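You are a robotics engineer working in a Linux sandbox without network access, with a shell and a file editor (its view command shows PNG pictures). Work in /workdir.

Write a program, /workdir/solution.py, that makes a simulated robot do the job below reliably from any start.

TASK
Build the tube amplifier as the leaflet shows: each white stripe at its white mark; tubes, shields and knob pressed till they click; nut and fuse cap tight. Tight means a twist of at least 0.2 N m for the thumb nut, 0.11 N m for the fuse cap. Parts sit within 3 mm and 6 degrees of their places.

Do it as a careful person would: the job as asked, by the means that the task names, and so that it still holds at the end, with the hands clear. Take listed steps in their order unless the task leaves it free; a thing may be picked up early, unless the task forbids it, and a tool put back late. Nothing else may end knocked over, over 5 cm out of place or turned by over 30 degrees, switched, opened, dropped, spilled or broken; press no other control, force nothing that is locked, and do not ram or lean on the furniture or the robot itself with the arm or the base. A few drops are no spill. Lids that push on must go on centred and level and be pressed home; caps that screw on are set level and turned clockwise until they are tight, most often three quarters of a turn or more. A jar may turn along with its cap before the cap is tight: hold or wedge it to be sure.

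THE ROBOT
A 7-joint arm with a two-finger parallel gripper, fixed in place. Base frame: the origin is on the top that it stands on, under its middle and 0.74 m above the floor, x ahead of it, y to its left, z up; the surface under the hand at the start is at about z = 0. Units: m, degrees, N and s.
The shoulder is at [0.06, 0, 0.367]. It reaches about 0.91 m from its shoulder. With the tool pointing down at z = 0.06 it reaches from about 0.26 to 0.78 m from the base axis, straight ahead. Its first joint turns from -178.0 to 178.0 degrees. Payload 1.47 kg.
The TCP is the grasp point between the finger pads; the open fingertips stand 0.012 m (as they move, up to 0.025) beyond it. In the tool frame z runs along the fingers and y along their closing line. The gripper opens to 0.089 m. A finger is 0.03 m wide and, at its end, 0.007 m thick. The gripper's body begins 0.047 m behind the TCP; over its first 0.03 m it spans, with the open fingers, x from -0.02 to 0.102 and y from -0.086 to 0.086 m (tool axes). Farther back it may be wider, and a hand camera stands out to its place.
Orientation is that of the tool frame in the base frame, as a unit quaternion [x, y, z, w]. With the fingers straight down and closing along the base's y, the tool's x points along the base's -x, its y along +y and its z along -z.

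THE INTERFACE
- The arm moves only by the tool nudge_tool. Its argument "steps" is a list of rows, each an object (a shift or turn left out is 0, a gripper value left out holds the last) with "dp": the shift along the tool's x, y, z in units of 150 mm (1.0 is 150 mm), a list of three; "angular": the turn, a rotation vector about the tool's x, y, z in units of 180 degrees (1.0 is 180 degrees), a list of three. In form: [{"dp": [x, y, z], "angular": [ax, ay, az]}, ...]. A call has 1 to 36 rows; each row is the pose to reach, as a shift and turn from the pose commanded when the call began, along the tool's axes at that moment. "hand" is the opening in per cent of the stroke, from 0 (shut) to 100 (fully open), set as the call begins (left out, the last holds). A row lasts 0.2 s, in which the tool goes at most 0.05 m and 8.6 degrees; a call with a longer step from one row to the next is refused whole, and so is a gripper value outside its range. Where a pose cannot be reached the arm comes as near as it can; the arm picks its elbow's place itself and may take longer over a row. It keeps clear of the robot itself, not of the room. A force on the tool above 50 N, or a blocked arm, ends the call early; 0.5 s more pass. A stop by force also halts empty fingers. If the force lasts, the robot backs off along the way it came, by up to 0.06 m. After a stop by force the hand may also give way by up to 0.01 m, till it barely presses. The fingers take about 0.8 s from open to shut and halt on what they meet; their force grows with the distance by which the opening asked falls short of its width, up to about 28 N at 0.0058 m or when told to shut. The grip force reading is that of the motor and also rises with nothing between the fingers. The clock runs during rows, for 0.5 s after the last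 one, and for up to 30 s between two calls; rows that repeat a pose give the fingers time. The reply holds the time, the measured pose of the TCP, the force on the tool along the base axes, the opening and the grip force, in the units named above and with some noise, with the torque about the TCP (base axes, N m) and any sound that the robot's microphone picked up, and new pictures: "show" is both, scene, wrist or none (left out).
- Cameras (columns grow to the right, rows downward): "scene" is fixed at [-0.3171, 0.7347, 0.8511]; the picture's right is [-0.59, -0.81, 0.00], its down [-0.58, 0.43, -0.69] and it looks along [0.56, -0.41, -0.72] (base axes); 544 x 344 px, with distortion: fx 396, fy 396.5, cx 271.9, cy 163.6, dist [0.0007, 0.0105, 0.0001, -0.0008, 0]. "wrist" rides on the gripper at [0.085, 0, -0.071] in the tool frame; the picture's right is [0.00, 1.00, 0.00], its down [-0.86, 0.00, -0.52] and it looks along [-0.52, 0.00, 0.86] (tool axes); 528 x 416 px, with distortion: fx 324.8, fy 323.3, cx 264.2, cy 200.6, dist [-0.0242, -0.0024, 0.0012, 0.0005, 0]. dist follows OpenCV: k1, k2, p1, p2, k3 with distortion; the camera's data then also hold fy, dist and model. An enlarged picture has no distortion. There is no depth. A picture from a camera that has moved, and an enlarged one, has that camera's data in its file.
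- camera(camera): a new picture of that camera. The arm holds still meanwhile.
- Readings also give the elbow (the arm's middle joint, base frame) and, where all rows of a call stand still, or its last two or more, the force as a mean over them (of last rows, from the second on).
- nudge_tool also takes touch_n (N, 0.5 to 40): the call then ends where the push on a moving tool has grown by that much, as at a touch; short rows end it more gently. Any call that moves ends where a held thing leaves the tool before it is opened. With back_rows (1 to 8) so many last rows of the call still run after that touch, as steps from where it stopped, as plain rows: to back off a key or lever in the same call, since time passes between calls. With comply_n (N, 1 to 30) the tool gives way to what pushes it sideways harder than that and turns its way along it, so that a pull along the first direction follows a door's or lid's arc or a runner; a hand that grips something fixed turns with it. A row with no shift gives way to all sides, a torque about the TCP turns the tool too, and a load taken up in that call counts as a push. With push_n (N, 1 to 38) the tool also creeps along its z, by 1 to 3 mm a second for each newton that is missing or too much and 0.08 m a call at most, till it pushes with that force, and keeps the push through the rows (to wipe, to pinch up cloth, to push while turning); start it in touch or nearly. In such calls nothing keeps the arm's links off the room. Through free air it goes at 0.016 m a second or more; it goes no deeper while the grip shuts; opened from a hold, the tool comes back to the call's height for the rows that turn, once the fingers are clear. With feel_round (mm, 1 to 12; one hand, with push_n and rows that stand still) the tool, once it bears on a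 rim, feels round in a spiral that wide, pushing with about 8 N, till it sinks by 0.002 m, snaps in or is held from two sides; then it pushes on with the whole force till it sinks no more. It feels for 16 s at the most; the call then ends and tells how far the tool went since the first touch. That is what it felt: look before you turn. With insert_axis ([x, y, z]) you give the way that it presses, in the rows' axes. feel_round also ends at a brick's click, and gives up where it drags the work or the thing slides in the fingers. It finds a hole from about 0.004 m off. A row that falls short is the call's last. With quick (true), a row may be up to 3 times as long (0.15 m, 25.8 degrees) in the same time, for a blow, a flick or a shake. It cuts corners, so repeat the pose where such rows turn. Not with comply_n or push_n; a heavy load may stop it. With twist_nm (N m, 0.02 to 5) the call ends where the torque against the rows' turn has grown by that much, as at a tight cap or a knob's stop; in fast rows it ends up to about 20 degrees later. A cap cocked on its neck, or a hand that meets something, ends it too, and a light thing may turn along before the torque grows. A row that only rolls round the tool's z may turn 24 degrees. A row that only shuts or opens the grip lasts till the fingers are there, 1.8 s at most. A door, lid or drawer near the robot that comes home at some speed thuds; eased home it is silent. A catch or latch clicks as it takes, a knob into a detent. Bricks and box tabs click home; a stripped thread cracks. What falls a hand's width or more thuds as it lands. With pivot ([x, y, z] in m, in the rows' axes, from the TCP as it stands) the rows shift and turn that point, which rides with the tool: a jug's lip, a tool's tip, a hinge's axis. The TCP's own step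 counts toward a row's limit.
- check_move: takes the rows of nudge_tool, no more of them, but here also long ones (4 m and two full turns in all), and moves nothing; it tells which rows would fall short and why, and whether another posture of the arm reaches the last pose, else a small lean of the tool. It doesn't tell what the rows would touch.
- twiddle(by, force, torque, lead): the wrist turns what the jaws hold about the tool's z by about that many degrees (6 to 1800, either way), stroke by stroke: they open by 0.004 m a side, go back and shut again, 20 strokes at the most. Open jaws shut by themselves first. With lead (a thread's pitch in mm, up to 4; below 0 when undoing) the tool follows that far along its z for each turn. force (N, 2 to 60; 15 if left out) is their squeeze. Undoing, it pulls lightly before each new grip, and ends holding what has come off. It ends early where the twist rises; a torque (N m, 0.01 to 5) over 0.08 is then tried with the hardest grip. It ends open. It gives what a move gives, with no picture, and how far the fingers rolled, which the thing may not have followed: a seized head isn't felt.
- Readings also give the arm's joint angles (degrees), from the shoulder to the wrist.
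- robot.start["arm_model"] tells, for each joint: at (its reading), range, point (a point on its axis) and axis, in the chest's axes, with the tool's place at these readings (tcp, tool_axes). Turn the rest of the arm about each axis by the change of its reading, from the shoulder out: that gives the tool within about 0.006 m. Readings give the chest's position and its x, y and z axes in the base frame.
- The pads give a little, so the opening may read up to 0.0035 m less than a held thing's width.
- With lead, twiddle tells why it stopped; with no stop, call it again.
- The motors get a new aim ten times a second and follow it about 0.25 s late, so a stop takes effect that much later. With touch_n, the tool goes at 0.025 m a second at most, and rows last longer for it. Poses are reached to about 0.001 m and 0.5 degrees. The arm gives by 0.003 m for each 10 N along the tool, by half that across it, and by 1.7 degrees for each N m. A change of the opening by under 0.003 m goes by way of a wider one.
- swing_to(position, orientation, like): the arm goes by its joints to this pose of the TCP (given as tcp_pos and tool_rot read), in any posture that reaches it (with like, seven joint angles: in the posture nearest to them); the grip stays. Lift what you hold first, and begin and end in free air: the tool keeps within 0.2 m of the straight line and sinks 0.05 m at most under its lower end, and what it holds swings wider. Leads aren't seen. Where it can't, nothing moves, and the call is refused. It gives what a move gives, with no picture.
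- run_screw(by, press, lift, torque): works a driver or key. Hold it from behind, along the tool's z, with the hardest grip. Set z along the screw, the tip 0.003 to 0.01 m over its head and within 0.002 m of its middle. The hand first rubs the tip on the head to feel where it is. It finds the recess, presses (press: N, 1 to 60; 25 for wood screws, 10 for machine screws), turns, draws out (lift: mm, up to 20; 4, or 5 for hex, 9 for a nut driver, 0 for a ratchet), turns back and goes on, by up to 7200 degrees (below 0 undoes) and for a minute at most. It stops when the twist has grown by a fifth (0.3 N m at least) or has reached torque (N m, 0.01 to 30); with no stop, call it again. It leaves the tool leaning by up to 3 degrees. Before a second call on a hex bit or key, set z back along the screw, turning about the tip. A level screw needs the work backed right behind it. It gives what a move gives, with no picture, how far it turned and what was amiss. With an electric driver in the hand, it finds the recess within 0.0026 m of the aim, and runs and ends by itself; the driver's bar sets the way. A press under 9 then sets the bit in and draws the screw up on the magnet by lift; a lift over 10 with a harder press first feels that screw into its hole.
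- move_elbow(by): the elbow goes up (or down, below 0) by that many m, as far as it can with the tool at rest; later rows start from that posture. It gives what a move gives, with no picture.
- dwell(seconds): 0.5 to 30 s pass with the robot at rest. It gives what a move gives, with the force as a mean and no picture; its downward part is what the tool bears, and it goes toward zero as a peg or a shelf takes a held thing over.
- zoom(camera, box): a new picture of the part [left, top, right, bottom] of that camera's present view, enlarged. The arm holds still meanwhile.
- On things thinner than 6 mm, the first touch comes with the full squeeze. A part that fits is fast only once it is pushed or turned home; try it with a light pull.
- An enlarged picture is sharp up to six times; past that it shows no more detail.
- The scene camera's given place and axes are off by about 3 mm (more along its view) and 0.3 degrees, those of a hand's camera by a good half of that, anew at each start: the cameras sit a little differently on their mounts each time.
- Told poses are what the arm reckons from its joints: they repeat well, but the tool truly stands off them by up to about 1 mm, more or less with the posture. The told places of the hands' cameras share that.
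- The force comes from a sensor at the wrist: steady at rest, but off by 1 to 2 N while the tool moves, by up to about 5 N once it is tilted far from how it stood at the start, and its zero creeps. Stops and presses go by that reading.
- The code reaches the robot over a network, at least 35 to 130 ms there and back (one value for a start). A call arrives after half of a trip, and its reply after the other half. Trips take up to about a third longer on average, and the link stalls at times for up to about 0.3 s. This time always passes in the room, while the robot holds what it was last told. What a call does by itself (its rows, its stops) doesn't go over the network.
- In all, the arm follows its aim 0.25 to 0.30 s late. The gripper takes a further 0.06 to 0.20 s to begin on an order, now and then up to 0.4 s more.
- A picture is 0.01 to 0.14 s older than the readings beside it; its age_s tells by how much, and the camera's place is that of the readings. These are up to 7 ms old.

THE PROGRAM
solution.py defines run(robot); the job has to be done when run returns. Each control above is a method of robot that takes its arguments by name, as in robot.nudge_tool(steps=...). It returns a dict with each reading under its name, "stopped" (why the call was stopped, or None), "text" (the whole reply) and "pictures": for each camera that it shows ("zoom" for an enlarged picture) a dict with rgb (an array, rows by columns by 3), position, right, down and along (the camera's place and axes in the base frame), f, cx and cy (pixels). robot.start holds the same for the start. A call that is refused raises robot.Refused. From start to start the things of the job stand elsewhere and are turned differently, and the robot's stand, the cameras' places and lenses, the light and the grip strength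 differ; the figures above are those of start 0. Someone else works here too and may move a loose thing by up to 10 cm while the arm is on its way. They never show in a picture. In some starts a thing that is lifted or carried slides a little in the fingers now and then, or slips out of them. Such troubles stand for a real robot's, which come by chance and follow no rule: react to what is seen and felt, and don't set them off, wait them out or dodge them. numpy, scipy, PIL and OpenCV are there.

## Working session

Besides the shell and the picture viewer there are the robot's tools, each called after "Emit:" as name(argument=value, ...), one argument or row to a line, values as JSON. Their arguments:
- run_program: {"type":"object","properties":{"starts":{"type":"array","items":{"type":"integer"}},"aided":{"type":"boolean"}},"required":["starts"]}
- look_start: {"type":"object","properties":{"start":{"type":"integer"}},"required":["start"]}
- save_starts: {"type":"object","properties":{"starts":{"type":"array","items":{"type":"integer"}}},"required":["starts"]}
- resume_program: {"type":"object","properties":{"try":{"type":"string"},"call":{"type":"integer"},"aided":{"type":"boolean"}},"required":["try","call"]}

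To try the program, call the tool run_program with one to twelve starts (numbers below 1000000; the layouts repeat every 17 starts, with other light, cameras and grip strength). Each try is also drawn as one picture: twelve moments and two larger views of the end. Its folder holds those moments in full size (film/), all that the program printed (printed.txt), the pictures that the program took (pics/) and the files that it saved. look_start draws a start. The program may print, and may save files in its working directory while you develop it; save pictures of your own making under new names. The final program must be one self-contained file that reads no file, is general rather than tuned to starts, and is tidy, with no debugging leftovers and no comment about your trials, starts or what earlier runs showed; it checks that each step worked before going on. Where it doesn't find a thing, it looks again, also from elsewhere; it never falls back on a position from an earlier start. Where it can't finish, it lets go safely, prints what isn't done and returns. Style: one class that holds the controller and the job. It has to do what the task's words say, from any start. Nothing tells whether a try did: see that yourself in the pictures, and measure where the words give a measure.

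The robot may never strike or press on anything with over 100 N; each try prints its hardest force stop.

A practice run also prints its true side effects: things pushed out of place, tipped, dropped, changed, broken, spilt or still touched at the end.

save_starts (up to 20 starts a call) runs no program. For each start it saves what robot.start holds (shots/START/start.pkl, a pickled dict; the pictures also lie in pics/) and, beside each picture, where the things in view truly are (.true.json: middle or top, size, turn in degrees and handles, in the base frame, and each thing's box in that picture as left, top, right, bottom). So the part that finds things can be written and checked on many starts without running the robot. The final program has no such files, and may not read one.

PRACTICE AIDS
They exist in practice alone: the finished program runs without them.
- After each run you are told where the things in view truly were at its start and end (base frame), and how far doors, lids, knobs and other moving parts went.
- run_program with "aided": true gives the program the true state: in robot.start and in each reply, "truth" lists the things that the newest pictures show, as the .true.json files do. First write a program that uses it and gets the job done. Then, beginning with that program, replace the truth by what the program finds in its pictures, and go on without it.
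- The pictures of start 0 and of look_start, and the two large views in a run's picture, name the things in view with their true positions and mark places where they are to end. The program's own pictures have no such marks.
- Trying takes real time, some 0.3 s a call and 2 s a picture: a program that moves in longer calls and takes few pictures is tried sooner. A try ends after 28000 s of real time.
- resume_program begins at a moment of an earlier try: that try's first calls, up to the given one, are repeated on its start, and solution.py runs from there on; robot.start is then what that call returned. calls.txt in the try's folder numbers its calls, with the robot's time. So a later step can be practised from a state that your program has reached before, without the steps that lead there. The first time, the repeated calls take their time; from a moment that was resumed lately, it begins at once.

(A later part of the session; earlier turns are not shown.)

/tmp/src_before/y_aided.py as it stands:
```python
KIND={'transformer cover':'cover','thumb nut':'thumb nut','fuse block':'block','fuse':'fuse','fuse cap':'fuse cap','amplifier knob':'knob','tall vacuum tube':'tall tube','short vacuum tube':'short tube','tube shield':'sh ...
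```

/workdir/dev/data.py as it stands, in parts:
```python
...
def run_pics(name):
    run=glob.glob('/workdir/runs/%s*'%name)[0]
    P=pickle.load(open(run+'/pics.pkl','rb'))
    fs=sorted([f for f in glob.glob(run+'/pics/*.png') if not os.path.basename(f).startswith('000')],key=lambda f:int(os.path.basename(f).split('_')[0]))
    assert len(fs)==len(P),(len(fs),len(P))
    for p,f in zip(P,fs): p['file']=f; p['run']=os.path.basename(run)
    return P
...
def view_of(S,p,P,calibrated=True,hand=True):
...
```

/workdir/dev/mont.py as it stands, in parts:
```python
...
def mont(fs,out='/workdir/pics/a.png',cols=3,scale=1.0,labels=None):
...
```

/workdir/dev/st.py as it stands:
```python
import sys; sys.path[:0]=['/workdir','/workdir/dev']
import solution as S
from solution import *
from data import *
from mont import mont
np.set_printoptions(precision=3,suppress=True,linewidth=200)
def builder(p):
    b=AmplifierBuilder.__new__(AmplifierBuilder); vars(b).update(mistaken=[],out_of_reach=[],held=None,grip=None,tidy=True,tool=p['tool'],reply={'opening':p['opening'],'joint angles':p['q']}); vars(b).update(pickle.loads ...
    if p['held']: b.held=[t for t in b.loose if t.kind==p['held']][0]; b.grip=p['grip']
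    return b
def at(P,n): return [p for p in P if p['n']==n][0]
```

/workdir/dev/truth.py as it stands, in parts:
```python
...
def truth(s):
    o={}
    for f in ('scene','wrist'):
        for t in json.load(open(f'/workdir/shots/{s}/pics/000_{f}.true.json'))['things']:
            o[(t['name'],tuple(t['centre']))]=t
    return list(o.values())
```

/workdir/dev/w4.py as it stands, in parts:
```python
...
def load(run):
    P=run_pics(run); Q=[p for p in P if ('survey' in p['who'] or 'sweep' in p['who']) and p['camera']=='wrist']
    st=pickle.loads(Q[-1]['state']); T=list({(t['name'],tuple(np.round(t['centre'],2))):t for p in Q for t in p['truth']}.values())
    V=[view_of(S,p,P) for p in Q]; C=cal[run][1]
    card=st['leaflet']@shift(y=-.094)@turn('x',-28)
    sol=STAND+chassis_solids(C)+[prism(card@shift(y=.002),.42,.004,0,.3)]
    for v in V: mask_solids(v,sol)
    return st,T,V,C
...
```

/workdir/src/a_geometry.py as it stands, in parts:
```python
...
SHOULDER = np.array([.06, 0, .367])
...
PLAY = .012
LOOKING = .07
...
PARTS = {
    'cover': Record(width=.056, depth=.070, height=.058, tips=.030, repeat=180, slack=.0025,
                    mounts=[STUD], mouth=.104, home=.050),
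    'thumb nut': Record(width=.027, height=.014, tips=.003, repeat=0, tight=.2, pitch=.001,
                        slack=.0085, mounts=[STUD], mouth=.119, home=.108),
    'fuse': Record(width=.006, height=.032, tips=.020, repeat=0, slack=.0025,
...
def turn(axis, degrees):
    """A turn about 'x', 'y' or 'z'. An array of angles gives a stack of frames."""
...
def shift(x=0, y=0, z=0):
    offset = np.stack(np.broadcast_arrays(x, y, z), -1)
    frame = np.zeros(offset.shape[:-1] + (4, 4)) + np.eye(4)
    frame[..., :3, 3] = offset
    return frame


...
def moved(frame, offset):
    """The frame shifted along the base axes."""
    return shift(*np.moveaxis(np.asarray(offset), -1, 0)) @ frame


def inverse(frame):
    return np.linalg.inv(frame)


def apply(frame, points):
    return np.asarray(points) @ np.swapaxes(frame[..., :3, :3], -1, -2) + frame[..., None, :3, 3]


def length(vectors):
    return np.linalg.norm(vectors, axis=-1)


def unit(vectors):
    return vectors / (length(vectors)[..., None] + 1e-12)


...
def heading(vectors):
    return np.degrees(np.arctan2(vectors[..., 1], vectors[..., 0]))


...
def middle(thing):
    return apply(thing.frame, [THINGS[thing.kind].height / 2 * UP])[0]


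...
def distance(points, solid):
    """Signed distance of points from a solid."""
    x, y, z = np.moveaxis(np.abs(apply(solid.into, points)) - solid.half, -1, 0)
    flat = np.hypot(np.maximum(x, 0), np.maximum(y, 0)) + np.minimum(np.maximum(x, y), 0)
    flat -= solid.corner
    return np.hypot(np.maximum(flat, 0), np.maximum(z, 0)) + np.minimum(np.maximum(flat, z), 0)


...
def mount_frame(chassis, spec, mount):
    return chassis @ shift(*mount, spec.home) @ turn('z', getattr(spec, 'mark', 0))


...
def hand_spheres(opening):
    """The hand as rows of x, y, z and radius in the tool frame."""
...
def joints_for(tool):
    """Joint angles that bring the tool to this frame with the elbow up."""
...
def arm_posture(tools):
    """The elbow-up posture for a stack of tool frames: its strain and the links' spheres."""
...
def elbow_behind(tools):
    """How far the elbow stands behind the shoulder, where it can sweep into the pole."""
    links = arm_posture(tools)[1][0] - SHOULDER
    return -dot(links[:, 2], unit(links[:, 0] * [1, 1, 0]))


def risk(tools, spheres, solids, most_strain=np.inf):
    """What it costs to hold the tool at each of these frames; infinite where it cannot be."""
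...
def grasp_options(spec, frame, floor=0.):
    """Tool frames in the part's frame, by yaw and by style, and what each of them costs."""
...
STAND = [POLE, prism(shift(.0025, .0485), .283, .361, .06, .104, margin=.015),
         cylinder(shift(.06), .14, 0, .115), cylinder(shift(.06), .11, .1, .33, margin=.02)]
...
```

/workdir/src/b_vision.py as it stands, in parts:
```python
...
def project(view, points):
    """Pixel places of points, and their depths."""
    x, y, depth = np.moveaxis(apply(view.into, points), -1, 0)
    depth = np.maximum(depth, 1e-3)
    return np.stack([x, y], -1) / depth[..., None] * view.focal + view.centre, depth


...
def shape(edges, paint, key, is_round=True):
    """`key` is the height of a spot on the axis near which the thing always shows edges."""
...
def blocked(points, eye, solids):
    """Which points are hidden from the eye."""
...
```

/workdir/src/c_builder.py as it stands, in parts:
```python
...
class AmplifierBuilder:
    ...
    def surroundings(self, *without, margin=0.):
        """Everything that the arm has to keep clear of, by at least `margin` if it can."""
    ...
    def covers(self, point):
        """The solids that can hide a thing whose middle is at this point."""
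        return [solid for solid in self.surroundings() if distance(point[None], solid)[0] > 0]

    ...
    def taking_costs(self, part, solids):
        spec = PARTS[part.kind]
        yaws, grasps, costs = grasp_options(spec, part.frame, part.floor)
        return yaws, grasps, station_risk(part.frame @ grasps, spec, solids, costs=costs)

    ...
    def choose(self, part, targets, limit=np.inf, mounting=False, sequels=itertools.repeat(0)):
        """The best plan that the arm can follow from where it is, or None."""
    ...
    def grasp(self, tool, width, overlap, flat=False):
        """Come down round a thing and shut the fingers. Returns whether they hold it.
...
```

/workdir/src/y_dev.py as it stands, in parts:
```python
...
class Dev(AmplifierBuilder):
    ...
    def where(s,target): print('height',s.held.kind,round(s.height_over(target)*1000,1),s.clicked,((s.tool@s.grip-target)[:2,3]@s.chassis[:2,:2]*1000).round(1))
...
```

View /workdir/runs/036_start167/film.png

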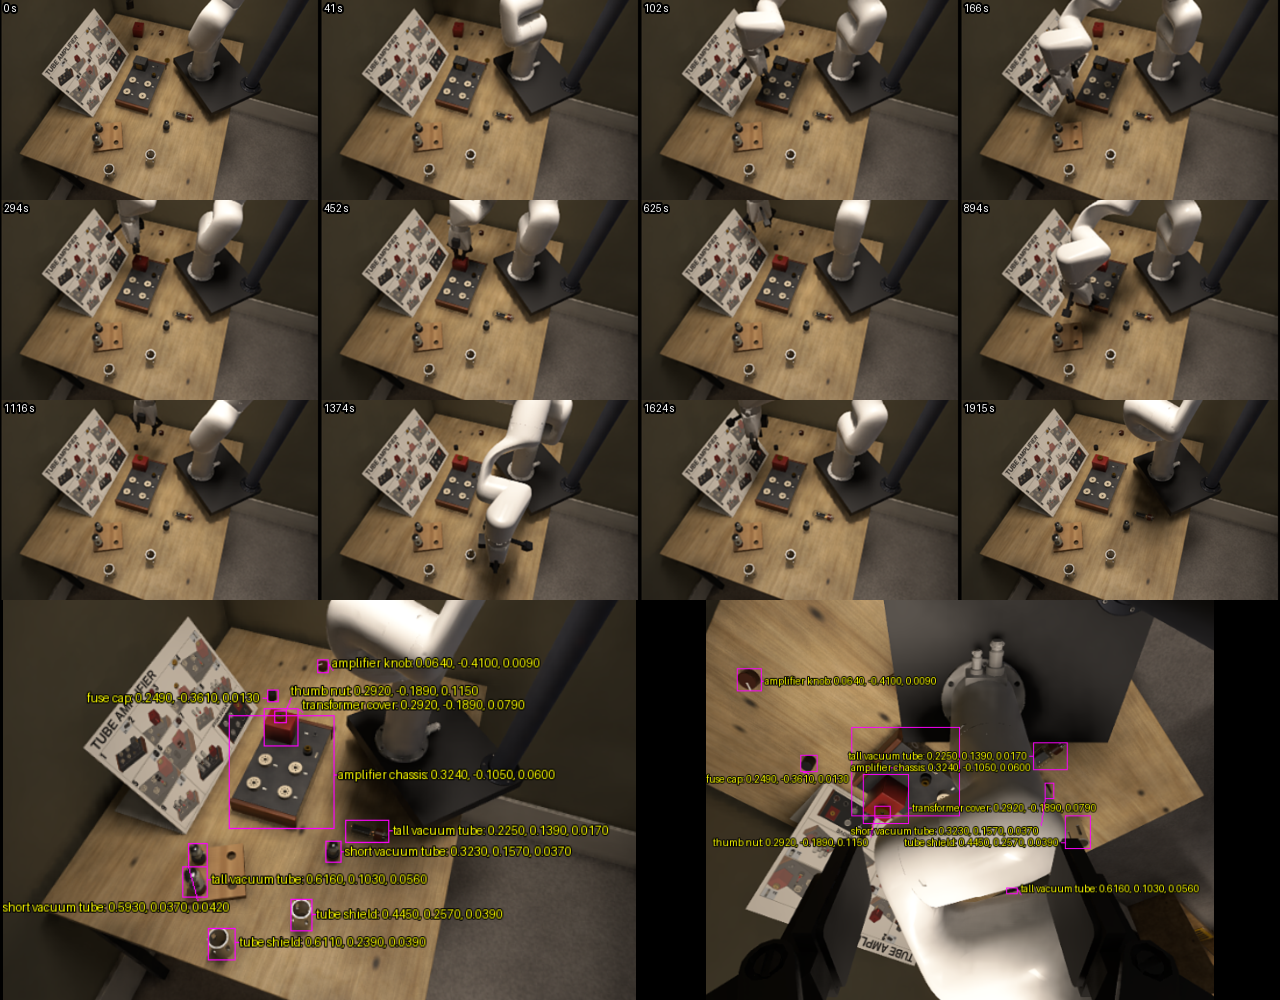

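```bash
cd /workdir; tail -12 runs/036*167*/log.txt | cut -c1-220; cat > dev/t1.py <<'E'
from st import *
P=run_pics('036_start167')
ims=[];lab=[]
for n in (4,33,39,46,64,80,85,98,108,133,136,150,372,374,388):
    p=at(P,n); v=view_of(S,p,P); im=cv2.imread(p['file'])
    u,d=project(v,[[.073,-.133,.016]]); u=u[0].astype(int)
    im=cv2.copyMakeBorder(im,60,60,60,60,0); c=im[u[1]:u[1]+120,u[0]:u[0]+120]
    if c.shape[:2]!=(120,120): continue
    c=(255*(c/255.)**.6).astype(np.uint8)
    ims.append(cv2.resize(c,None,fx=2.2,fy=2.2,interpolation=cv2.INTER_CUBIC)); lab.append(f'{n} d{d[0]:.2f}')
mont(ims,cols=5,labels=lab)
E
python3 dev/t1.py
```

```text
1157 sweep/look_at/travel 1 {'hand': 78.65} t1886 p 332.6 -332.9 217.7 F -0.9 0.3 0.1 Mz 0.01 o70.4 q -47 2 -4 135 0 43 9 
1158 look_at/travel/swing 0  t1888 p 383.7 -212.0 217.7 F -0.6 0.6 -0.1 Mz 0.01 o70.4 q -36 -6 3 143 0 42 -48 
1159 inspect/search/sweep camera
1160 sweep/look_at/travel 1 {'hand': 78.65} t1889 p 383.8 -212.5 217.8 F -0.9 0.4 0.2 Mz 0.0 o70.4 q -36 -6 3 143 0 42 -48 
1161 look_at/travel/swing 0  t1891 p -96.3 -251.8 217.8 F -0.8 0.8 0.2 Mz 0.01 o70.4 q -121 -25 -1 160 0 44 -137 
1162 inspect/search/sweep camera
1163 sweep/look_at/travel 5 {'hand': 78.65} t1894 p 32.0 -224.9 315.9 F -1.5 0.8 0.3 Mz 0.01 o70.4 q -110 -54 10 159 9 74 -121 
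1164 look_at/travel/swing 0  t1897 p -57.4 -35.0 316.3 F -1.4 0.4 0.7 Mz 0.0 o70.4 q -164 -67 -3 163 0 96 15 
1165 sweep/look_at/travel 5  t1898 p -216.0 0.8 236.9 F -1.0 0.2 0.3 Mz 0.01 o70.4 q -149 -24 -31 152 -13 63 11 
1166 inspect/search/sweep camera
stock 13 0.7 missing ['fuse']
1167 sweep/look_at/travel 8 {'hand': 78.65} t1915 p -57.0 -35.1 496.8 F -0.8 0.2 0.1 Mz 0.0 o70.4 q -151 -56 -7 128 -1 118 25 
```

View /workdir/pics/a.png

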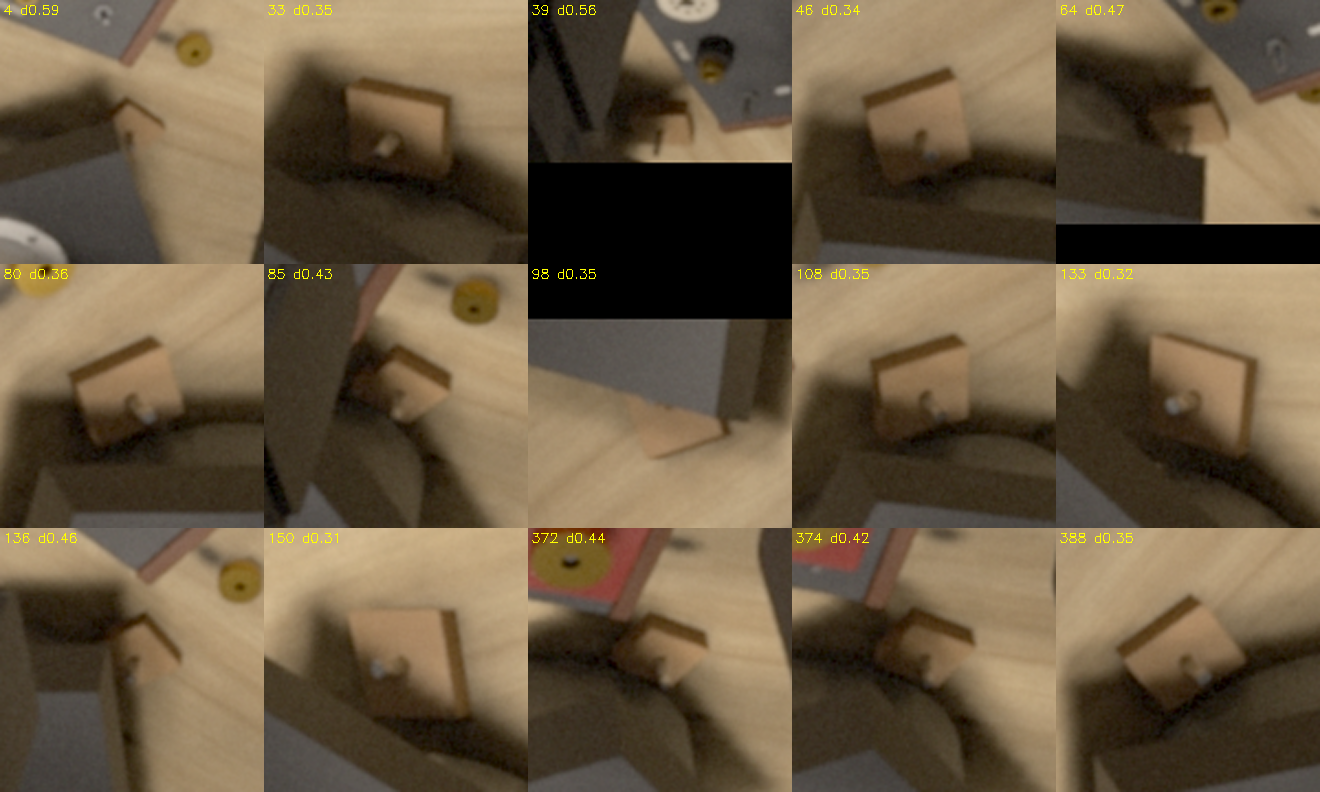

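```bash
cd /workdir; cat > dev/t1.py <<'E'
from st import *
P=run_pics('036_start167')
p=at(P,388); b=builder(p); b.lens=None
b.loose=[t for t in b.loose if t.kind!='fuse']
print([(t.kind,middle(t).round(3)) for t in b.loose])
def cands(self,point,reach,slants):
    yaw, slant, lean = map(np.ravel, np.meshgrid(np.arange(0, 360, 15.), slants,(-36, -24, -12, 0, 12, 25, 40)))
    outward = turn('z', heading(point - SHOULDER))
    tools = outward @ turn('y', -lean) @ inverse(outward) @ turn('z', yaw) @ turn('x', 180)
    eyes = point + reach * (turn('z', yaw) @ turn('y', slant))[:, :3, 2]
    tools = moved(tools, eyes - (tools @ self.camera)[:, :3, 3])
    right, down, along = unit(apply(inverse(tools @ self.camera), [point])[:, 0]).T
    off_axis = np.degrees(np.arccos(along))
    by_fingers = down > np.where(np.abs(right) < .18, .29, .04)
    cost = risk(tools, hand_spheres(LOOKING), self.surroundings(margin=.03))
    cost += (off_axis / 20) ** 2 + (lean / 40) ** 2
    cost[(off_axis > 26) | by_fingers | (elbow_behind(tools) > .09)] = np.inf
    cov=self.covers(point)
    return [(round(cost[i],1),yaw[i],slant[i],lean[i]) for i in np.argsort(cost) if np.isfinite(cost[i]) and not blocked(point[None],eyes[i],cov)[0]]
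for pt in ([.073,-.133,.016],[.071,-.132,.016]):
  for reach in (.19,.23,.27,.31):
    for sl in ((22,32),(10,),(42,),(52,)):
        c=cands(b,np.array(pt),reach,sl); print(pt,reach,sl,len(c),[tuple(map(float,x)) for x in c[:5]])
E
python3 dev/t1.py; grep -n -A28 '===== fuse \[' runs/033_start150/log.txt | cut -c1-190 | head -70;  grep -B22 '===== fuse \[' runs/033_start150/log.txt | cut -c1-190 | head -40
```

```text
[('block', array([ 0.073, -0.133,  0.007])), ('holder', array([0.571, 0.081, 0.009])), ('tall tube', array([0.615, 0.102, 0.056])), ('short tube', array([0.593, 0.037, 0.042])), ('tall tube', array([0.225, 0.139, 0.018])), ('fuse cap', array([ 0.25 , -0.362,  0.012])), ('knob', array([ 0.065, -0.41 ,  0.009])), ('shield', array([0.445, 0.258, 0.039])), ('short tube', array([0.323, 0.158, 0.036])), ('shield', array([0.611, 0.238, 0.039]))]
[0.073, -0.133, 0.016] 0.19 (22, 32) 1 [(8.6, 315.0, 32.0, -24.0)]
[0.073, -0.133, 0.016] 0.19 (10,) 0 []
[0.073, -0.133, 0.016] 0.19 (42,) 14 [(2.4, 285.0, 42.0, -36.0), (2.4, 270.0, 42.0, -36.0), (2.6, 300.0, 42.0, -36.0), (2.6, 255.0, 42.0, -36.0), (3.7, 240.0, 42.0, -36.0)]
[0.073, -0.133, 0.016] 0.19 (52,) 14 [(1.2, 270.0, 52.0, -24.0), (1.9, 270.0, 52.0, -36.0), (2.0, 255.0, 52.0, -36.0), (2.0, 285.0, 52.0, -36.0), (2.7, 270.0, 52.0, -12.0)]
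[0.073, -0.133, 0.016] 0.23 (22, 32) 0 []
[0.073, -0.133, 0.016] 0.23 (10,) 0 []
[0.073, -0.133, 0.016] 0.23 (42,) 22 [(0.9, 270.0, 42.0, -24.0), (0.9, 285.0, 42.0, -24.0), (1.0, 255.0, 42.0, -24.0), (1.0, 300.0, 42.0, -24.0), (1.3, 240.0, 42.0, -24.0)]
[0.073, -0.133, 0.016] 0.23 (52,) 20 [(0.4, 270.0, 52.0, -24.0), (0.4, 285.0, 52.0, -24.0), (0.5, 255.0, 52.0, -24.0), (0.5, 300.0, 52.0, -24.0), (0.7, 240.0, 52.0, -24.0)]
[0.073, -0.133, 0.016] 0.27 (22, 32) 0 []
[0.073, -0.133, 0.016] 0.27 (10,) 0 []
[0.073, -0.133, 0.016] 0.27 (42,) 22 [(0.7, 270.0, 42.0, -12.0), (0.7, 285.0, 42.0, -12.0), (0.8, 285.0, 42.0, -24.0), (0.8, 270.0, 42.0, -24.0), (0.8, 255.0, 42.0, -24.0)]
[0.073, -0.133, 0.016] 0.27 (52,) 21 [(0.3, 270.0, 52.0, -12.0), (0.3, 285.0, 52.0, -12.0), (0.4, 270.0, 52.0, -24.0), (0.4, 285.0, 52.0, -24.0), (0.4, 255.0, 52.0, -12.0)]
[0.073, -0.133, 0.016] 0.31 (22, 32) 0 []
[0.073, -0.133, 0.016] 0.31 (10,) 0 []
[0.073, -0.133, 0.016] 0.31 (42,) 24 [(0.1, 270.0, 42.0, -12.0), (0.1, 285.0, 42.0, -12.0), (0.1, 300.0, 42.0, -12.0), (0.2, 255.0, 42.0, -12.0), (0.3, 240.0, 42.0, -12.0)]
[0.073, -0.133, 0.016] 0.31 (52,) 21 [(0.3, 270.0, 52.0, -12.0), (0.3, 285.0, 52.0, -12.0), (0.4, 255.0, 52.0, -12.0), (0.4, 300.0, 52.0, -12.0), (0.4, 270.0, 52.0, -24.0)]
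[0.071, -0.132, 0.016] 0.19 (22, 32) 0 []
[0.071, -0.132, 0.016] 0.19 (10,) 0 []
[0.071, -0.132, 0.016] 0.19 (42,) 14 [(2.4, 285.0, 42.0, -36.0), (2.4, 270.0, 42.0, -36.0), (2.6, 255.0, 42.0, -36.0), (2.7, 300.0, 42.0, -36.0), (3.7, 240.0, 42.0, -36.0)]
[0.071, -0.132, 0.016] 0.19 (52,) 13 [(1.3, 270.0, 52.0, -24.0), (1.9, 270.0, 52.0, -36.0), (2.0, 255.0, 52.0, -36.0), (2.1, 285.0, 52.0, -36.0), (2.7, 270.0, 52.0, -12.0)]
[0.071, -0.132, 0.016] 0.23 (22, 32) 0 []
[0.071, -0.132, 0.016] 0.23 (10,) 0 []
[0.071, -0.132, 0.016] 0.23 (42,) 21 [(0.9, 270.0, 42.0, -24.0), (0.9, 285.0, 42.0, -24.0), (1.0, 255.0, 42.0, -24.0), (1.1, 300.0, 42.0, -24.0), (1.3, 240.0, 42.0, -24.0)]
[0.071, -0.132, 0.016] 0.23 (52,) 20 [(0.4, 270.0, 52.0, -24.0), (0.4, 285.0, 52.0, -24.0), (0.5, 255.0, 52.0, -24.0), (0.5, 300.0, 52.0, -24.0), (0.7, 240.0, 52.0, -24.0)]
[0.071, -0.132, 0.016] 0.27 (22, 32) 0 []
[0.071, -0.132, 0.016] 0.27 (10,) 0 []
[0.071, -0.132, 0.016] 0.27 (42,) 22 [(0.7, 270.0, 42.0, -12.0), (0.8, 285.0, 42.0, -12.0), (0.8, 270.0, 42.0, -24.0), (0.8, 285.0, 42.0, -24.0), (0.8, 255.0, 42.0, -24.0)]
[0.071, -0.132, 0.016] 0.27 (52,) 21 [(0.3, 270.0, 52.0, -12.0), (0.4, 285.0, 52.0, -12.0), (0.4, 270.0, 52.0, -24.0), (0.4, 285.0, 52.0, -24.0), (0.4, 255.0, 52.0, -12.0)]
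[0.071, -0.132, 0.016] 0.31 (22, 32) 0 []
[0.071, -0.132, 0.016] 0.31 (10,) 0 []
[0.071, -0.132, 0.016] 0.31 (42,) 22 [(0.1, 270.0, 42.0, -12.0), (0.1, 285.0, 42.0, -12.0), (0.2, 255.0, 42.0, -12.0), (0.2, 300.0, 42.0, -12.0), (0.3, 240.0, 42.0, -12.0)]
[0.071, -0.132, 0.016] 0.31 (52,) 21 [(0.3, 270.0, 52.0, -12.0), (0.3, 285.0, 52.0, -12.0), (0.4, 255.0, 52.0, -12.0), (0.4, 300.0, 52.0, -12.0), (0.4, 270.0, 52.0, -24.0)]
233:===== fuse [ 0.0729 -0.1334  0.    ] upright
234-plan   None
235-plan stand fuse None
236-plan   None
237-plan stand fuse None
238-plan   None
239-plan stand fuse None
240-208 choose/has_posture/ask check ["would fall short: row 1 (row 1: the arm would meet the robot's body; short by 0.081 m and 22.0 degrees; another posture of the arm reaches the last pos
241-209 choose/has_posture/ask check ['every row is in reach']
242-plan   19.9/45
243-210 take/travel 9 {'hand': 20.22} t365 p 72.7 -205.2 111.6 F 0.4 0.3 0.0 Mz 0.04 o17.6 q -85 16 -2 143 2 66 0 
244-211 take/check_place zoom
245-check_place fuse [0.3238 0.1232] like 0.87 moved [0.2 0.2 0. ] axis [0. 0. 1.]
246-212 require_reach/can_follow/ask check ['every row is in reach']
247-213 take/grasp 3  t366 p 73.0 -162.0 67.9 F 0.7 0.1 0.0 Mz 0.06 o17.6 q -85 21 -2 150 3 54 0 
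248-214 take/grasp 6 {'touch_n': 5} t368 p 73.8 -142.6 47.9 F 0.3 0.0 0.1 Mz 0.01 o17.6 q -86 24 0 153 3 48 0 
249-215 take/grasp/fingers 1 {'hand': 0.0} t370 p 73.7 -142.7 47.9 F 0.2 0.3 0.0 Mz 0.0 o6.4 q -86 24 0 153 3 48 0 
250-216 take/lift 6  t372 p 72.9 -167.1 68.1 F 0.6 0.2 0.2 Mz 0.06 o6.4 q -86 21 -1 149 3 54 0 
251-217 take/lift 3  t373 p 73.9 -167.6 138.1 F 0.4 0.3 0.2 Mz 0.02 o6.4 q -85 6 -2 151 2 68 1 
252-218 mount/travel 1  t374 p 73.7 -167.5 175.8 F 0.1 0.2 0.2 Mz -0.01 o6.4 q -85 -1 -3 150 2 75 1 
253-219 mount/travel/swing 0  t376 p 267.6 -103.1 176.5 F 0.5 0.5 0.3 Mz 0.05 o6.4 q -16 7 3 141 -14 76 -10 
254-220 mount/check_grip/check_grip zoom
255-check_grip fuse [ 1.5  0.  -3. ] [-0. -0.  0.]
256-221 mount camera
257-check_chassis 0.14 [ 65.2 -64.3] 20.75
258-222 require_reach/can_follow/ask check ['every row is in reach']
259-223 mount/approach 2  t378 p 263.8 -104.6 130.8 F 0.0 0.5 0.4 Mz 0.05 o6.4 q -16 14 2 142 -15 68 -8 
260-224 mount/approach 1 {'touch_n': 6} t379 p 264.4 -104.5 121.6 F 0.1 0.9 0.4 Mz 0.08 o6.4 q -16 16 2 142 -16 67 -8 
261-225 press_home/lower/lower 13 {'touch_n': 4} t380 p 264.9 -103.4 117.8 F 0.3 0.7 1.0 Mz 0.06 o6.4 q -16 16 2 142 -16 66 -7 ['stopped in row 4: the force on the tool changed by as much a'
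191 mount/screw/roll 30 {'comply_n': 2, 'twist_nm': 0.27} t342 p 291.6 -185.2 138.4 F 1.1 -1.2 0.1 Mz -0.13 o27.3 q -16 -11 -25 167 -32 21 -102 ['stopped in row 5: the torque grew by the amo
192 tighten/tighten/roll 1  t343 p 291.7 -185.0 138.4 F 0.4 0.1 0.4 Mz 0.24 o27.3 q -16 -11 -25 167 -32 21 -101 
193 tighten/tighten/roll 1  t344 p 291.7 -184.8 138.4 F 0.5 0.8 1.0 Mz 0.2 o27.3 q -16 -11 -25 167 -32 21 -100 
194 tighten/tighten/roll 1  t345 p 291.9 -184.7 138.4 F -0.3 0.7 1.2 Mz 0.27 o27.3 q -16 -11 -24 166 -31 21 -98 
tight 0.271 [-0.01, 0.07, 0.27] 28.2
195 leave/let_go/fingers 1 {'hand': 44.16} t346 p 291.9 -184.8 138.4 F 0.0 0.1 0.1 Mz -0.01 o39.6 q -16 -11 -24 166 -31 21 -98 
196 mount/leave/let_go 4  t348 p 291.6 -184.7 208.8 F 0.4 0.0 -0.1 Mz -0.01 o39.6 q -15 -28 -22 164 -27 41 -101 
197 seat_error/look_at/travel 1 {'hand': 78.65} t349 p 291.6 -184.7 208.5 F 0.2 0.0 -0.1 Mz -0.01 o69.5 q -15 -28 -22 164 -27 41 -101 
198 look_at/travel/swing 0  t350 p 297.6 -160.1 209.7 F 0.0 -0.1 0.5 Mz 0.0 o69.5 q -33 -26 -1 163 -1 43 -108 
199 seat_error/look_at/travel 1  t351 p 297.7 -160.1 203.8 F 0.3 0.2 0.0 Mz 0.0 o69.5 q -33 -25 -1 163 -1 42 -108 
200 mount/leave/seat_error camera
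check_chassis 0.54 [-0.6  0.2] -0.23
201 mount/leave/seat_error zoom
judge_seat edges 0.58
seat_error thumb nut True 0 az -40
202 measure/look_at/travel 2 {'hand': 78.65} t353 p 336.4 -186.2 203.4 F 0.1 0.7 -0.2 Mz -0.01 o69.5 q -32 -14 -2 154 0 40 -109 
203 look_at/travel/swing 0  t356 p 73.7 -251.4 203.7 F 0.3 -0.2 0.3 Mz 0.01 o69.5 q -82 -11 -4 149 -1 66 20 
204 measure/look_at/travel 4  t358 p 66.2 -124.2 142.5 F 0.4 -0.1 0.2 Mz 0.01 o69.5 q -84 -28 -2 176 -2 55 20 
205 locate/inspect/measure zoom
206 measure/look_at/travel 1 {'hand': 78.65} t359 p 67.3 -124.0 142.2 F 0.1 -0.5 -0.1 Mz -0.01 o69.5 q -84 -27 -2 176 -2 56 20 
207 locate/inspect/measure zoom
measure fuse [0.4364 0.1926] like 1.19 moved [ 1.8 -0.9  0. ] axis [0. 0. 1.]
===== fuse [ 0.0729 -0.1334  0.    ] upright
```

```bash
cd /workdir; cat dev/world.py | head -60; cat dev/mall.sh; wc -l dev/mock.py dev/mock2.py
```

```text
import sys,pickle; sys.path.insert(0,'/workdir/dev'); sys.path.insert(0,'/workdir/src')
from a_geometry import *
from truth import truth
KIND={'transformer cover':'cover','thumb nut':'thumb nut','fuse block':'block','fuse cap':'fuse cap','volume knob':'knob','knob':'knob','tall vacuum tube':'tall tube','short vacuum tube':'short tube','tube shield':'shield'}
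cd /workdir; export OMP_NUM_THREADS=1 OPENBLAS_NUM_THREADS=1; timeout 500 python3 dev/mock.py 0 1 2 3 4 5 6 7 8 > /tmp/m1 2>&1 & timeout 500 python3 dev/mock.py 9 10 11 12 13 14 15 16 > /tmp/m2 2>&1; wait; cat /tmp/m1 /tmp/m2 | sed 's/  */ /g; s/plan //g'
  72 dev/mock.py
  28 dev/mock2.py
 100 total
```

```bash
cd /workdir; cat dev/mock.py dev/truth.py; cat > dev/t2.py <<'E'
from st import *
from truth import truth
for s in range(17):
    T=truth(s); T=list(T.values()) if isinstance(T,dict) else T
    c=[t for t in T if t['name']=='amplifier chassis'][0]; F=shift(*c['centre'][:2])@turn('z',c['yaw'])
    rb=apply(inverse(F),[[0,0,0]])[0]
    out=[]
    for t in T:
        if t['name'] in KIND and t['name']!='fuse':
            p=np.array(t['centre']); d=distance(np.array([[p[0],p[1],.08]]),STAND[1])[0]
            if d<.07: out.append((KIND[t['name']],round(d*1000),(apply(inverse(F),[p])[0][:2]*1000).round().tolist()))
    print(s,(rb[:2]*1000).round(),c['yaw'],out)
E
python3 dev/t2.py
```

```text
import sys,io,contextlib,time,copy,glob,re; sys.path[:0]=['/workdir','/workdir/dev']
import solution as S
from solution import *
from cam import start
from data import *
class Mock:
    class Refused(Exception): pass
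    def __init__(s,k):
        s.start=start(k); s.T=shift(*s.start['tcp_pos']); s.T[:3,:3]=Rotation.from_quat(s.start['tool_rot']).as_matrix(); s.o=.089; s.t=0; s.b=None; s.turns=0
    def rep(s,stopped=None,text=''):
        return dict(tcp_pos=s.T[:3,3].tolist(),tool_rot=Rotation.from_matrix(s.T[:3,:3]).as_quat().tolist(),opening=s.o,stopped=stopped,text=text,time_s=s.t,pictures={**s.start['pictures'],'zoom':s.start['pictures']['wrist']},contact_force=[0,0,0],finger_force=0,moment=[0,0,.5*(s.turns==0)],**{'joint angles':[0]*7})
    def nudge_tool(s,steps,hand=None,**k):
        assert 0<len(steps)<=36
        if hand is not None: s.o=hand*.00089 if hand else s.b.w
        T0=s.T; prev=np.eye(4); Pv=shift(*k.get('pivot',(0,0,0)))
        for r in steps:
            D=Pv@shift(*(np.array(r.get('dp',[0,0,0]))*.15))@spin(np.array(r.get('angular',[0,0,0]))*np.pi)@inverse(Pv)
            e=inverse(prev)@D; assert length(e[:3,3])<.05; prev=D; s.T=T0@D; s.t+=.2
        s.t+=.6
        if 'push_n' in k: return s.rep(text='heard: snap')
        if 'twist_nm' in k:
            s.turns+=len(steps)*8
            if s.turns>500: s.turns=0; return s.rep('twist')
        return s.rep()
    def swing_to(s,position,orientation,like):
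        s.T=shift(*position); s.T[:3,:3]=Rotation.from_quat(orientation).as_matrix(); s.t+=3
        return s.rep()
    def check_move(s,steps): return s.rep(text='ok')
    def camera(s,**k): return s.rep()
    zoom=camera
def layout(k):
    run=os.path.basename(glob.glob('/workdir/runs/0[12][90]_start%d'%(68+k))[0]); return pickle.loads(pickle.load(open('/workdir/runs/'+run+'/pics.pkl','rb'))[-1]['state'])
class M(Dev):
    def survey(s):
        st=layout(s.k%17); s.chassis,s.table,s.leaflet,s.loose=st['chassis'],st['table'],st['leaflet'],st['loose']; s.rnd=np.random.default_rng(s.k)
        home=turn('z',heading(s.chassis[:3,3]-SHOULDER)); home=moved(home@shift(.36,0,.4)@turn('x',180),SHOULDER*[1,1,0]); s.swing(home,joints_for(home))
        for k in s.missing(): s.loose.append(Record(kind=k,frame=shift(*s.free_spots(None,1)[0])))
        for t in s.loose: t.scores=[1,0]; t.fallen=t.hidden=False; t.floor=t.frame[2,3] if is_upright(t.frame) else 0.
        if os.environ.get('SWEEP'):
            pl=s.resting_places(); v=s.sweep(pl[pl[:,2]==0],.36); n=sum(sees(mask_solids(x,s.surroundings(*s.loose)),[middle(t) for t in s.loose]).astype(int) for x in v); print('sweep',len(v),'%.0fs'%s.robot.t,n); raise KeyError
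    def grasp(s,tool,width,*a): s.w=width; return super().grasp(tool,width,*a)
    def inspect(s,part):
        if not s.look_at(middle(part),.2,(22,32)): print('NOLOOK')
        return True
    def put_down(s,t,fl):
        p=s.held; lying=not is_upright(p.frame); super().put_down(t,fl)
        if lying and (is_upright(p.frame) or not p.fallen): p.frame=p.frame@turn('z',s.rnd.uniform(0,360))
    def check_place(s,p): return True
    def check_grip(s): pass
    def check_chassis(s,v): return 0
    def close_up(s,p): return Record(frame=s.tool@s.camera)
    def picture(s,*a): return None
    def resists_a_pull(s): return True
    def search(s,c): print('SEARCH')
def _seat(p,v):
    az=wrap(heading(v.frame[:3,3]-middle(p))-heading(p.frame[:3,0]))
    if 'tube' not in p.kind: return True,0
    if abs(az)>30: print('az%.0f'%az)
    return True,0 if abs(az)<45 else None
S.judge_seat=_seat
S.find_seat=lambda p,v,x:(p.frame,0)
S.settle=lambda t,v: changed(t,scores=[0,0])
if __name__=='__main__':
  for k in map(int,sys.argv[1:]):
    r=Mock(k%17); b=M(r); b.k=k; r.b=b; t=time.time(); f=io.StringIO()
    try:
        with contextlib.redirect_stdout(f): b.build()
    except KeyError: pass
    L=[l for l in f.getvalue().split('\n') if not l.startswith(('[','height','stroke','stock','rack','twist','tight'))]
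    txt=' '.join((l.split('[')[0] if l[:3]=='===' else l).replace('===== ','| ') for l in L)
    txt=txt.replace('thumb ','').replace(' tube','').replace('fuse cap','cap'); txt=re.sub(r'drag cost (\d+\.\d)\d*',r'drag \1',txt); txt=re.sub(r'slide costs \[.*?\]','',txt)
    print(k,'%.0fs cpu, %.0f robot'%(time.time()-t,r.t),txt[:int(os.environ.get("W",600))],flush=True)
import json, numpy as np
def truth(s):
    o={}
    for f in ('scene','wrist'):
        for t in json.load(open(f'/workdir/shots/{s}/pics/000_{f}.true.json'))['things']:
            o[(t['name'],tuple(t['centre']))]=t
    return list(o.values())
0 [ 172. -242.] -87.0 []
1 [ 237. -227.] -139.0 [('block', 30, [200.0, -7.0])]
2 [  64. -248.] -130.0 []
3 [ 139. -242.] -142.0 []
4 [ 115. -243.] -97.0 []
5 [ 112. -321.] -126.0 []
6 [ 199. -228.] -144.0 []
7 [  60. -270.] -90.0 []
8 [ 156. -240.] -130.0 []
9 [  65. -258.] -130.0 []
10 [  60. -232.] 172.0 []
11 [ 203. -225.] -94.0 []
12 [ 163. -306.] -125.0 [('thumb nut', 68, [219.0, -52.0])]
13 [ 113. -254.] -126.0 []
14 [ 155. -303.] -135.0 [('thumb nut', 69, [203.0, -67.0])]
15 [-216. -237.] -23.0 [('tall tube', 49, [-240.0, 54.0])]
16 [ 291. -222.] -89.0 [('knob', 55, [395.0, -25.0])]
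```

```bash
cd /workdir; cat > dev/t2.py <<'E'
from st import *
import glob
def layout(k):
    run=os.path.basename(glob.glob('/workdir/runs/0[12][90]_start%d'%(68+k))[0]); return pickle.loads(pickle.load(open('/workdir/runs/'+run+'/pics.pkl','rb'))[-1]['state'])
for s in range(17):
    st=layout(s); F=st['chassis']
    rb=apply(inverse(F),[[0,0,0]])[0]
    out=[]
    for t in st['loose']:
        p=middle(t); d=distance(np.array([[p[0],p[1],.08]]),STAND[1])[0]
        if d<.09 : out.append((t.kind,round(d*1000),(p[:2]*1000).round().tolist(),round(length(p[:2])*1000)))
    print(s,(rb[:2]*1000).round(),round(heading(F[:3,0])),out, 'block', [(apply(inverse(F),[middle(t)])[0][:2]*1000).round().tolist() for t in st['loose'] if t.kind=='block'])
E
python3 dev/t2.py
```

```text
0 [ 172. -242.] -87 [] block [[280.0, 1.0]]
1 [ 237. -227.] -139 [('block', 30, [172.0, -142.0], 223), ('fuse', 30, [172.0, -142.0], 223)] block [[200.0, -7.0]]
2 [  64. -248.] -130 [] block [[306.0, 95.0]]
3 [ 139. -242.] -142 [] block [[219.0, 19.0]]
4 [ 115. -243.] -97 [] block [[255.0, 90.0]]
5 [ 112. -321.] -126 [('thumb nut', 75, [219.0, 7.0], 219), ('fuse', 27, [71.0, -159.0], 174), ('block', 27, [71.0, -159.0], 174)] block [[199.0, -170.0]]
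6 [ 199. -228.] -144 [('fuse', 39, [109.0, -171.0], 203), ('block', 39, [109.0, -171.0], 203)] block [[212.0, -25.0]]
7 [  60. -270.] -90 [('tall tube', 85, [209.0, 283.0], 352)] block [[230.0, -4.0]]
8 [ 156. -240.] -130 [] block [[292.0, 32.0]]
9 [  65. -258.] -130 [('knob', 61, [-65.0, -193.0], 204)] block [[310.0, -48.0]]
10 [  60. -232.] 172 [] block [[274.0, -17.0]]
11 [ 203. -225.] -94 [] block [[223.0, 67.0]]
12 [ 163. -306.] -125 [('thumb nut', 68, [176.0, -192.0], 260)] block [[305.0, -33.0]]
13 [ 113. -254.] -126 [] block [[285.0, -11.0]]
14 [ 155. -303.] -135 [('tall tube', 81, [225.0, 139.0], 264), ('thumb nut', 69, [133.0, -201.0], 241), ('fuse', 1, [73.0, -133.0], 152), ('block', 1, [73.0, -133.0], 152)] block [[197.0, -158.0]]
15 [-216. -237.] -23 [('tall tube', 49, [92.0, 278.0], 293), ('holder', 20, [-16.0, 249.0], 250)] block [[229.0, -54.0]]
16 [ 291. -222.] -89 [('knob', 55, [199.0, -100.0], 223), ('fuse', 78, [222.0, -28.0], 224), ('block', 78, [222.0, -28.0], 224)] block [[323.0, -1.0]]
```

```bash
cd /workdir; cat > dev/t2.py <<'E'
from st import *
P=run_pics('036_start167')
p=at(P,388); b=builder(p)
b.loose=[t for t in b.loose if t.kind!='fuse']
blk=[t for t in b.loose if t.kind=='block'][0]; F0=blk.frame
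b.has_posture=lambda t: True
for dx in (0,-.03,.03):
  for dy in (-.02,-.01,-.004,0,.004,.008,.014,.02,.03):
    blk.frame=moved(F0,[dx,dy,0])
    f=Record(kind='fuse',frame=shift(*blk.frame[:3,3]),floor=0,fallen=False,hidden=False)
    tgt=mount_frame(b.chassis,PARTS['fuse'],PARTS['fuse'].mounts[0])
    pl=b.choose(f,[tgt],np.inf,True)
    y,g,c=b.taking_costs(f,b.surroundings(f))
    print(dx,dy,pl and (round(pl.cost,1),round(np.degrees(np.arccos(-pl.grasp[2,2])))),'take',c.min(0).round(1))
E
python3 dev/t2.py
```

```text
0 -0.02 (np.float64(4.7), 25) take [ inf  inf  inf 13.   5.6  9.5  4.7 11.5  8.3  inf 12.2  inf  inf]
0 -0.01 (np.float64(14.4), 25) take [ inf  inf  inf  inf  inf  inf 14.4  inf 16.8  inf 19.9  inf  inf]
0 -0.004 (np.float64(16.8), 35) take [ inf  inf  inf  inf  inf  inf  inf  inf 16.8  inf 19.9  inf  inf]
0 0 (np.float64(19.9), 45) take [ inf  inf  inf  inf  inf  inf  inf  inf  inf  inf 19.9  inf  inf]
0 0.004 None take [inf inf inf inf inf inf inf inf inf inf inf inf inf]
0 0.008 None take [inf inf inf inf inf inf inf inf inf inf inf inf inf]
0 0.014 None take [inf inf inf inf inf inf inf inf inf inf inf inf inf]
0 0.02 None take [inf inf inf inf inf inf inf inf inf inf inf inf inf]
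0 0.03 None take [inf inf inf inf inf inf inf inf inf inf inf inf inf]
-0.03 -0.02 (np.float64(4.7), 25) take [ inf  inf  inf 13.   5.6  9.4  4.7 11.4  8.3 19.9 12.2  inf  inf]
-0.03 -0.01 (np.float64(14.4), 25) take [ inf  inf  inf  inf  inf  inf 14.4  inf 16.8  inf 19.9  inf  inf]
-0.03 -0.004 (np.float64(16.8), 35) take [ inf  inf  inf  inf  inf  inf  inf  inf 16.8  inf 19.9  inf  inf]
-0.03 0 (np.float64(19.9), 45) take [ inf  inf  inf  inf  inf  inf  inf  inf  inf  inf 19.9  inf  inf]
-0.03 0.004 None take [inf inf inf inf inf inf inf inf inf inf inf inf inf]
-0.03 0.008 None take [inf inf inf inf inf inf inf inf inf inf inf inf inf]
-0.03 0.014 None take [inf inf inf inf inf inf inf inf inf inf inf inf inf]
-0.03 0.02 None take [inf inf inf inf inf inf inf inf inf inf inf inf inf]
-0.03 0.03 None take [inf inf inf inf inf inf inf inf inf inf inf inf inf]
0.03 -0.02 (np.float64(4.6), 25) take [ inf  inf  inf  8.8  5.3  8.8  4.6 10.9  8.3 19.9 12.2  inf  inf]
0.03 -0.01 (np.float64(13.0), 16) take [ inf  inf  inf  inf 13.   inf 14.4  inf 16.8  inf 19.9  inf  inf]
0.03 -0.004 (np.float64(16.8), 35) take [ inf  inf  inf  inf  inf  inf  inf  inf 16.8  inf 19.9  inf  inf]
0.03 0 (np.float64(19.9), 45) take [ inf  inf  inf  inf  inf  inf  inf  inf  inf  inf 19.9  inf  inf]
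0.03 0.004 None take [inf inf inf inf inf inf inf inf inf inf inf inf inf]
0.03 0.008 None take [inf inf inf inf inf inf inf inf inf inf inf inf inf]
0.03 0.014 None take [inf inf inf inf inf inf inf inf inf inf inf inf inf]
0.03 0.02 None take [inf inf inf inf inf inf inf inf inf inf inf inf inf]
0.03 0.03 None take [inf inf inf inf inf inf inf inf inf inf inf inf inf]
```

```bash
cd /workdir; cat > dev/t2.py <<'E'
from st import *
P=run_pics('036_start167')
p=at(P,388); b=builder(p)
b.loose=[t for t in b.loose if t.kind!='fuse']
blk=[t for t in b.loose if t.kind=='block'][0]; F0=blk.frame
b.has_posture=lambda t: True
spec=PARTS['fuse']
for dy in (0,.001,.002,.003,.004,.01):
    blk.frame=moved(F0,[0,dy,0])
    f=Record(kind='fuse',frame=shift(*blk.frame[:3,3]),floor=0,fallen=False,hidden=False)
    y,g,c=grasp_options(spec,f.frame,0)
    sol=b.surroundings(f)
    print(dy,'options',c.min(0).round(1))
    for st in (10,12):
        T=f.frame@g[:,st]; i=np.argmax(T[:,1,2]); t=T[i:i+1]
        h=hand_spheres(spec.width+PLAY); pts=apply(t[0],h[:,:3])
        gaps=[(distance(pts,s)-h[:,3]) for s in sol]
        print('  ',st,y[i],'strain',arm_posture(t)[0].round(1),[(k,round(1000*x.min(),1),h[x.argmin()].round(3).tolist()) for k,x in enumerate(gaps) if x.min()<.012], joints_for(t[0]).round())
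E
python3 dev/t2.py
```

```text
0 options [ 0.   0.2  0.2  1.   1.   2.4  2.4  4.8  4.8  7.9  7.9 11.8 11.8]
   10 270 strain [0.] [(1, np.float64(3.2), [-0.015, -0.024, -0.005, 0.0]), (4, np.float64(5.8), [0.015, -0.016, 0.025, 0.0])] [-87.  24.  -0. 153.   3.  48.   0.]
   12 270 strain [0.] [(1, np.float64(4.1), [-0.015, -0.022, 0.005, 0.0]), (4, np.float64(5.8), [0.015, -0.016, 0.025, 0.0]), (16, np.float64(-5.3), [0.091, 0.0, -0.078, 0.022])] [-87.  32.  -0. 144.   3.  59.   0.]
0.001 options [ 0.   0.2  0.2  1.   1.   2.4  2.4  4.8  4.8  7.9  7.9 11.8 11.8]
   10 270 strain [0.] [(1, np.float64(2.2), [-0.015, -0.024, -0.005, 0.0]), (4, np.float64(5.8), [0.015, -0.016, 0.025, 0.0])] [-87.  24.  -0. 153.   3.  48.   0.]
   12 270 strain [0.] [(1, np.float64(4.1), [-0.015, -0.022, 0.005, 0.0]), (4, np.float64(5.8), [0.015, -0.016, 0.025, 0.0]), (16, np.float64(-5.3), [0.091, 0.0, -0.078, 0.022])] [-87.  32.  -0. 144.   3.  59.   0.]
0.002 options [ 0.   0.2  0.2  1.   1.   2.4  2.4  4.8  4.8  7.9  7.9 11.8 11.8]
   10 270 strain [0.] [(1, np.float64(1.2), [-0.015, -0.024, -0.005, 0.0]), (4, np.float64(5.8), [0.015, -0.016, 0.025, 0.0])] [-87.  24.  -0. 153.   3.  48.   0.]
   12 270 strain [0.] [(1, np.float64(4.1), [-0.015, -0.022, 0.005, 0.0]), (4, np.float64(5.8), [0.015, -0.016, 0.025, 0.0]), (16, np.float64(-5.3), [0.091, 0.0, -0.078, 0.022])] [-87.  32.  -0. 144.   3.  59.   0.]
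0.003 options [ 0.   0.2  0.2  1.   1.   2.4  2.4  4.8  4.8  7.9  7.9 11.8 11.8]
   10 270 strain [0.] [(1, np.float64(0.2), [-0.015, -0.024, -0.005, 0.0]), (4, np.float64(5.8), [0.015, -0.016, 0.025, 0.0])] [-87.  24.  -0. 153.   3.  48.   0.]
   12 270 strain [0.] [(1, np.float64(4.1), [-0.015, -0.022, 0.005, 0.0]), (4, np.float64(5.8), [0.015, -0.016, 0.025, 0.0]), (16, np.float64(-5.3), [0.091, 0.0, -0.078, 0.022])] [-87.  32.  -0. 144.   3.  59.  -0.]
0.004 options [ 0.   0.2  0.2  1.   1.   2.4  2.4  4.8  4.8  7.9  7.9 11.8 11.8]
   10 270 strain [0.] [(1, np.float64(-0.8), [-0.015, -0.024, -0.005, 0.0]), (4, np.float64(5.8), [0.015, -0.016, 0.025, 0.0])] [-87.  24.  -0. 154.   3.  48.   0.]
   12 270 strain [0.] [(1, np.float64(3.2), [-0.015, -0.024, -0.005, 0.0]), (4, np.float64(5.8), [0.015, -0.016, 0.025, 0.0]), (16, np.float64(-5.3), [0.091, 0.0, -0.078, 0.022])] [-87.  32.  -0. 144.   3.  59.  -0.]
0.01 options [ 0.   0.2  0.2  1.   1.   2.4  2.4  4.8  4.8  7.9  7.9 11.8 11.8]
   10 270 strain [0.] [(1, np.float64(-2.2), [-0.015, 0.024, -0.005, 0.0]), (4, np.float64(5.8), [0.015, -0.016, 0.025, 0.0])] [-87.  23.  -0. 155.   3.  47.   0.]
   12 270 strain [0.] [(1, np.float64(-1.6), [-0.015, 0.024, -0.005, 0.0]), (4, np.float64(5.8), [0.015, -0.016, 0.025, 0.0]), (16, np.float64(-5.3), [0.091, 0.0, -0.078, 0.022])] [-87.  32.  -0. 145.   3.  58.  -0.]
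```

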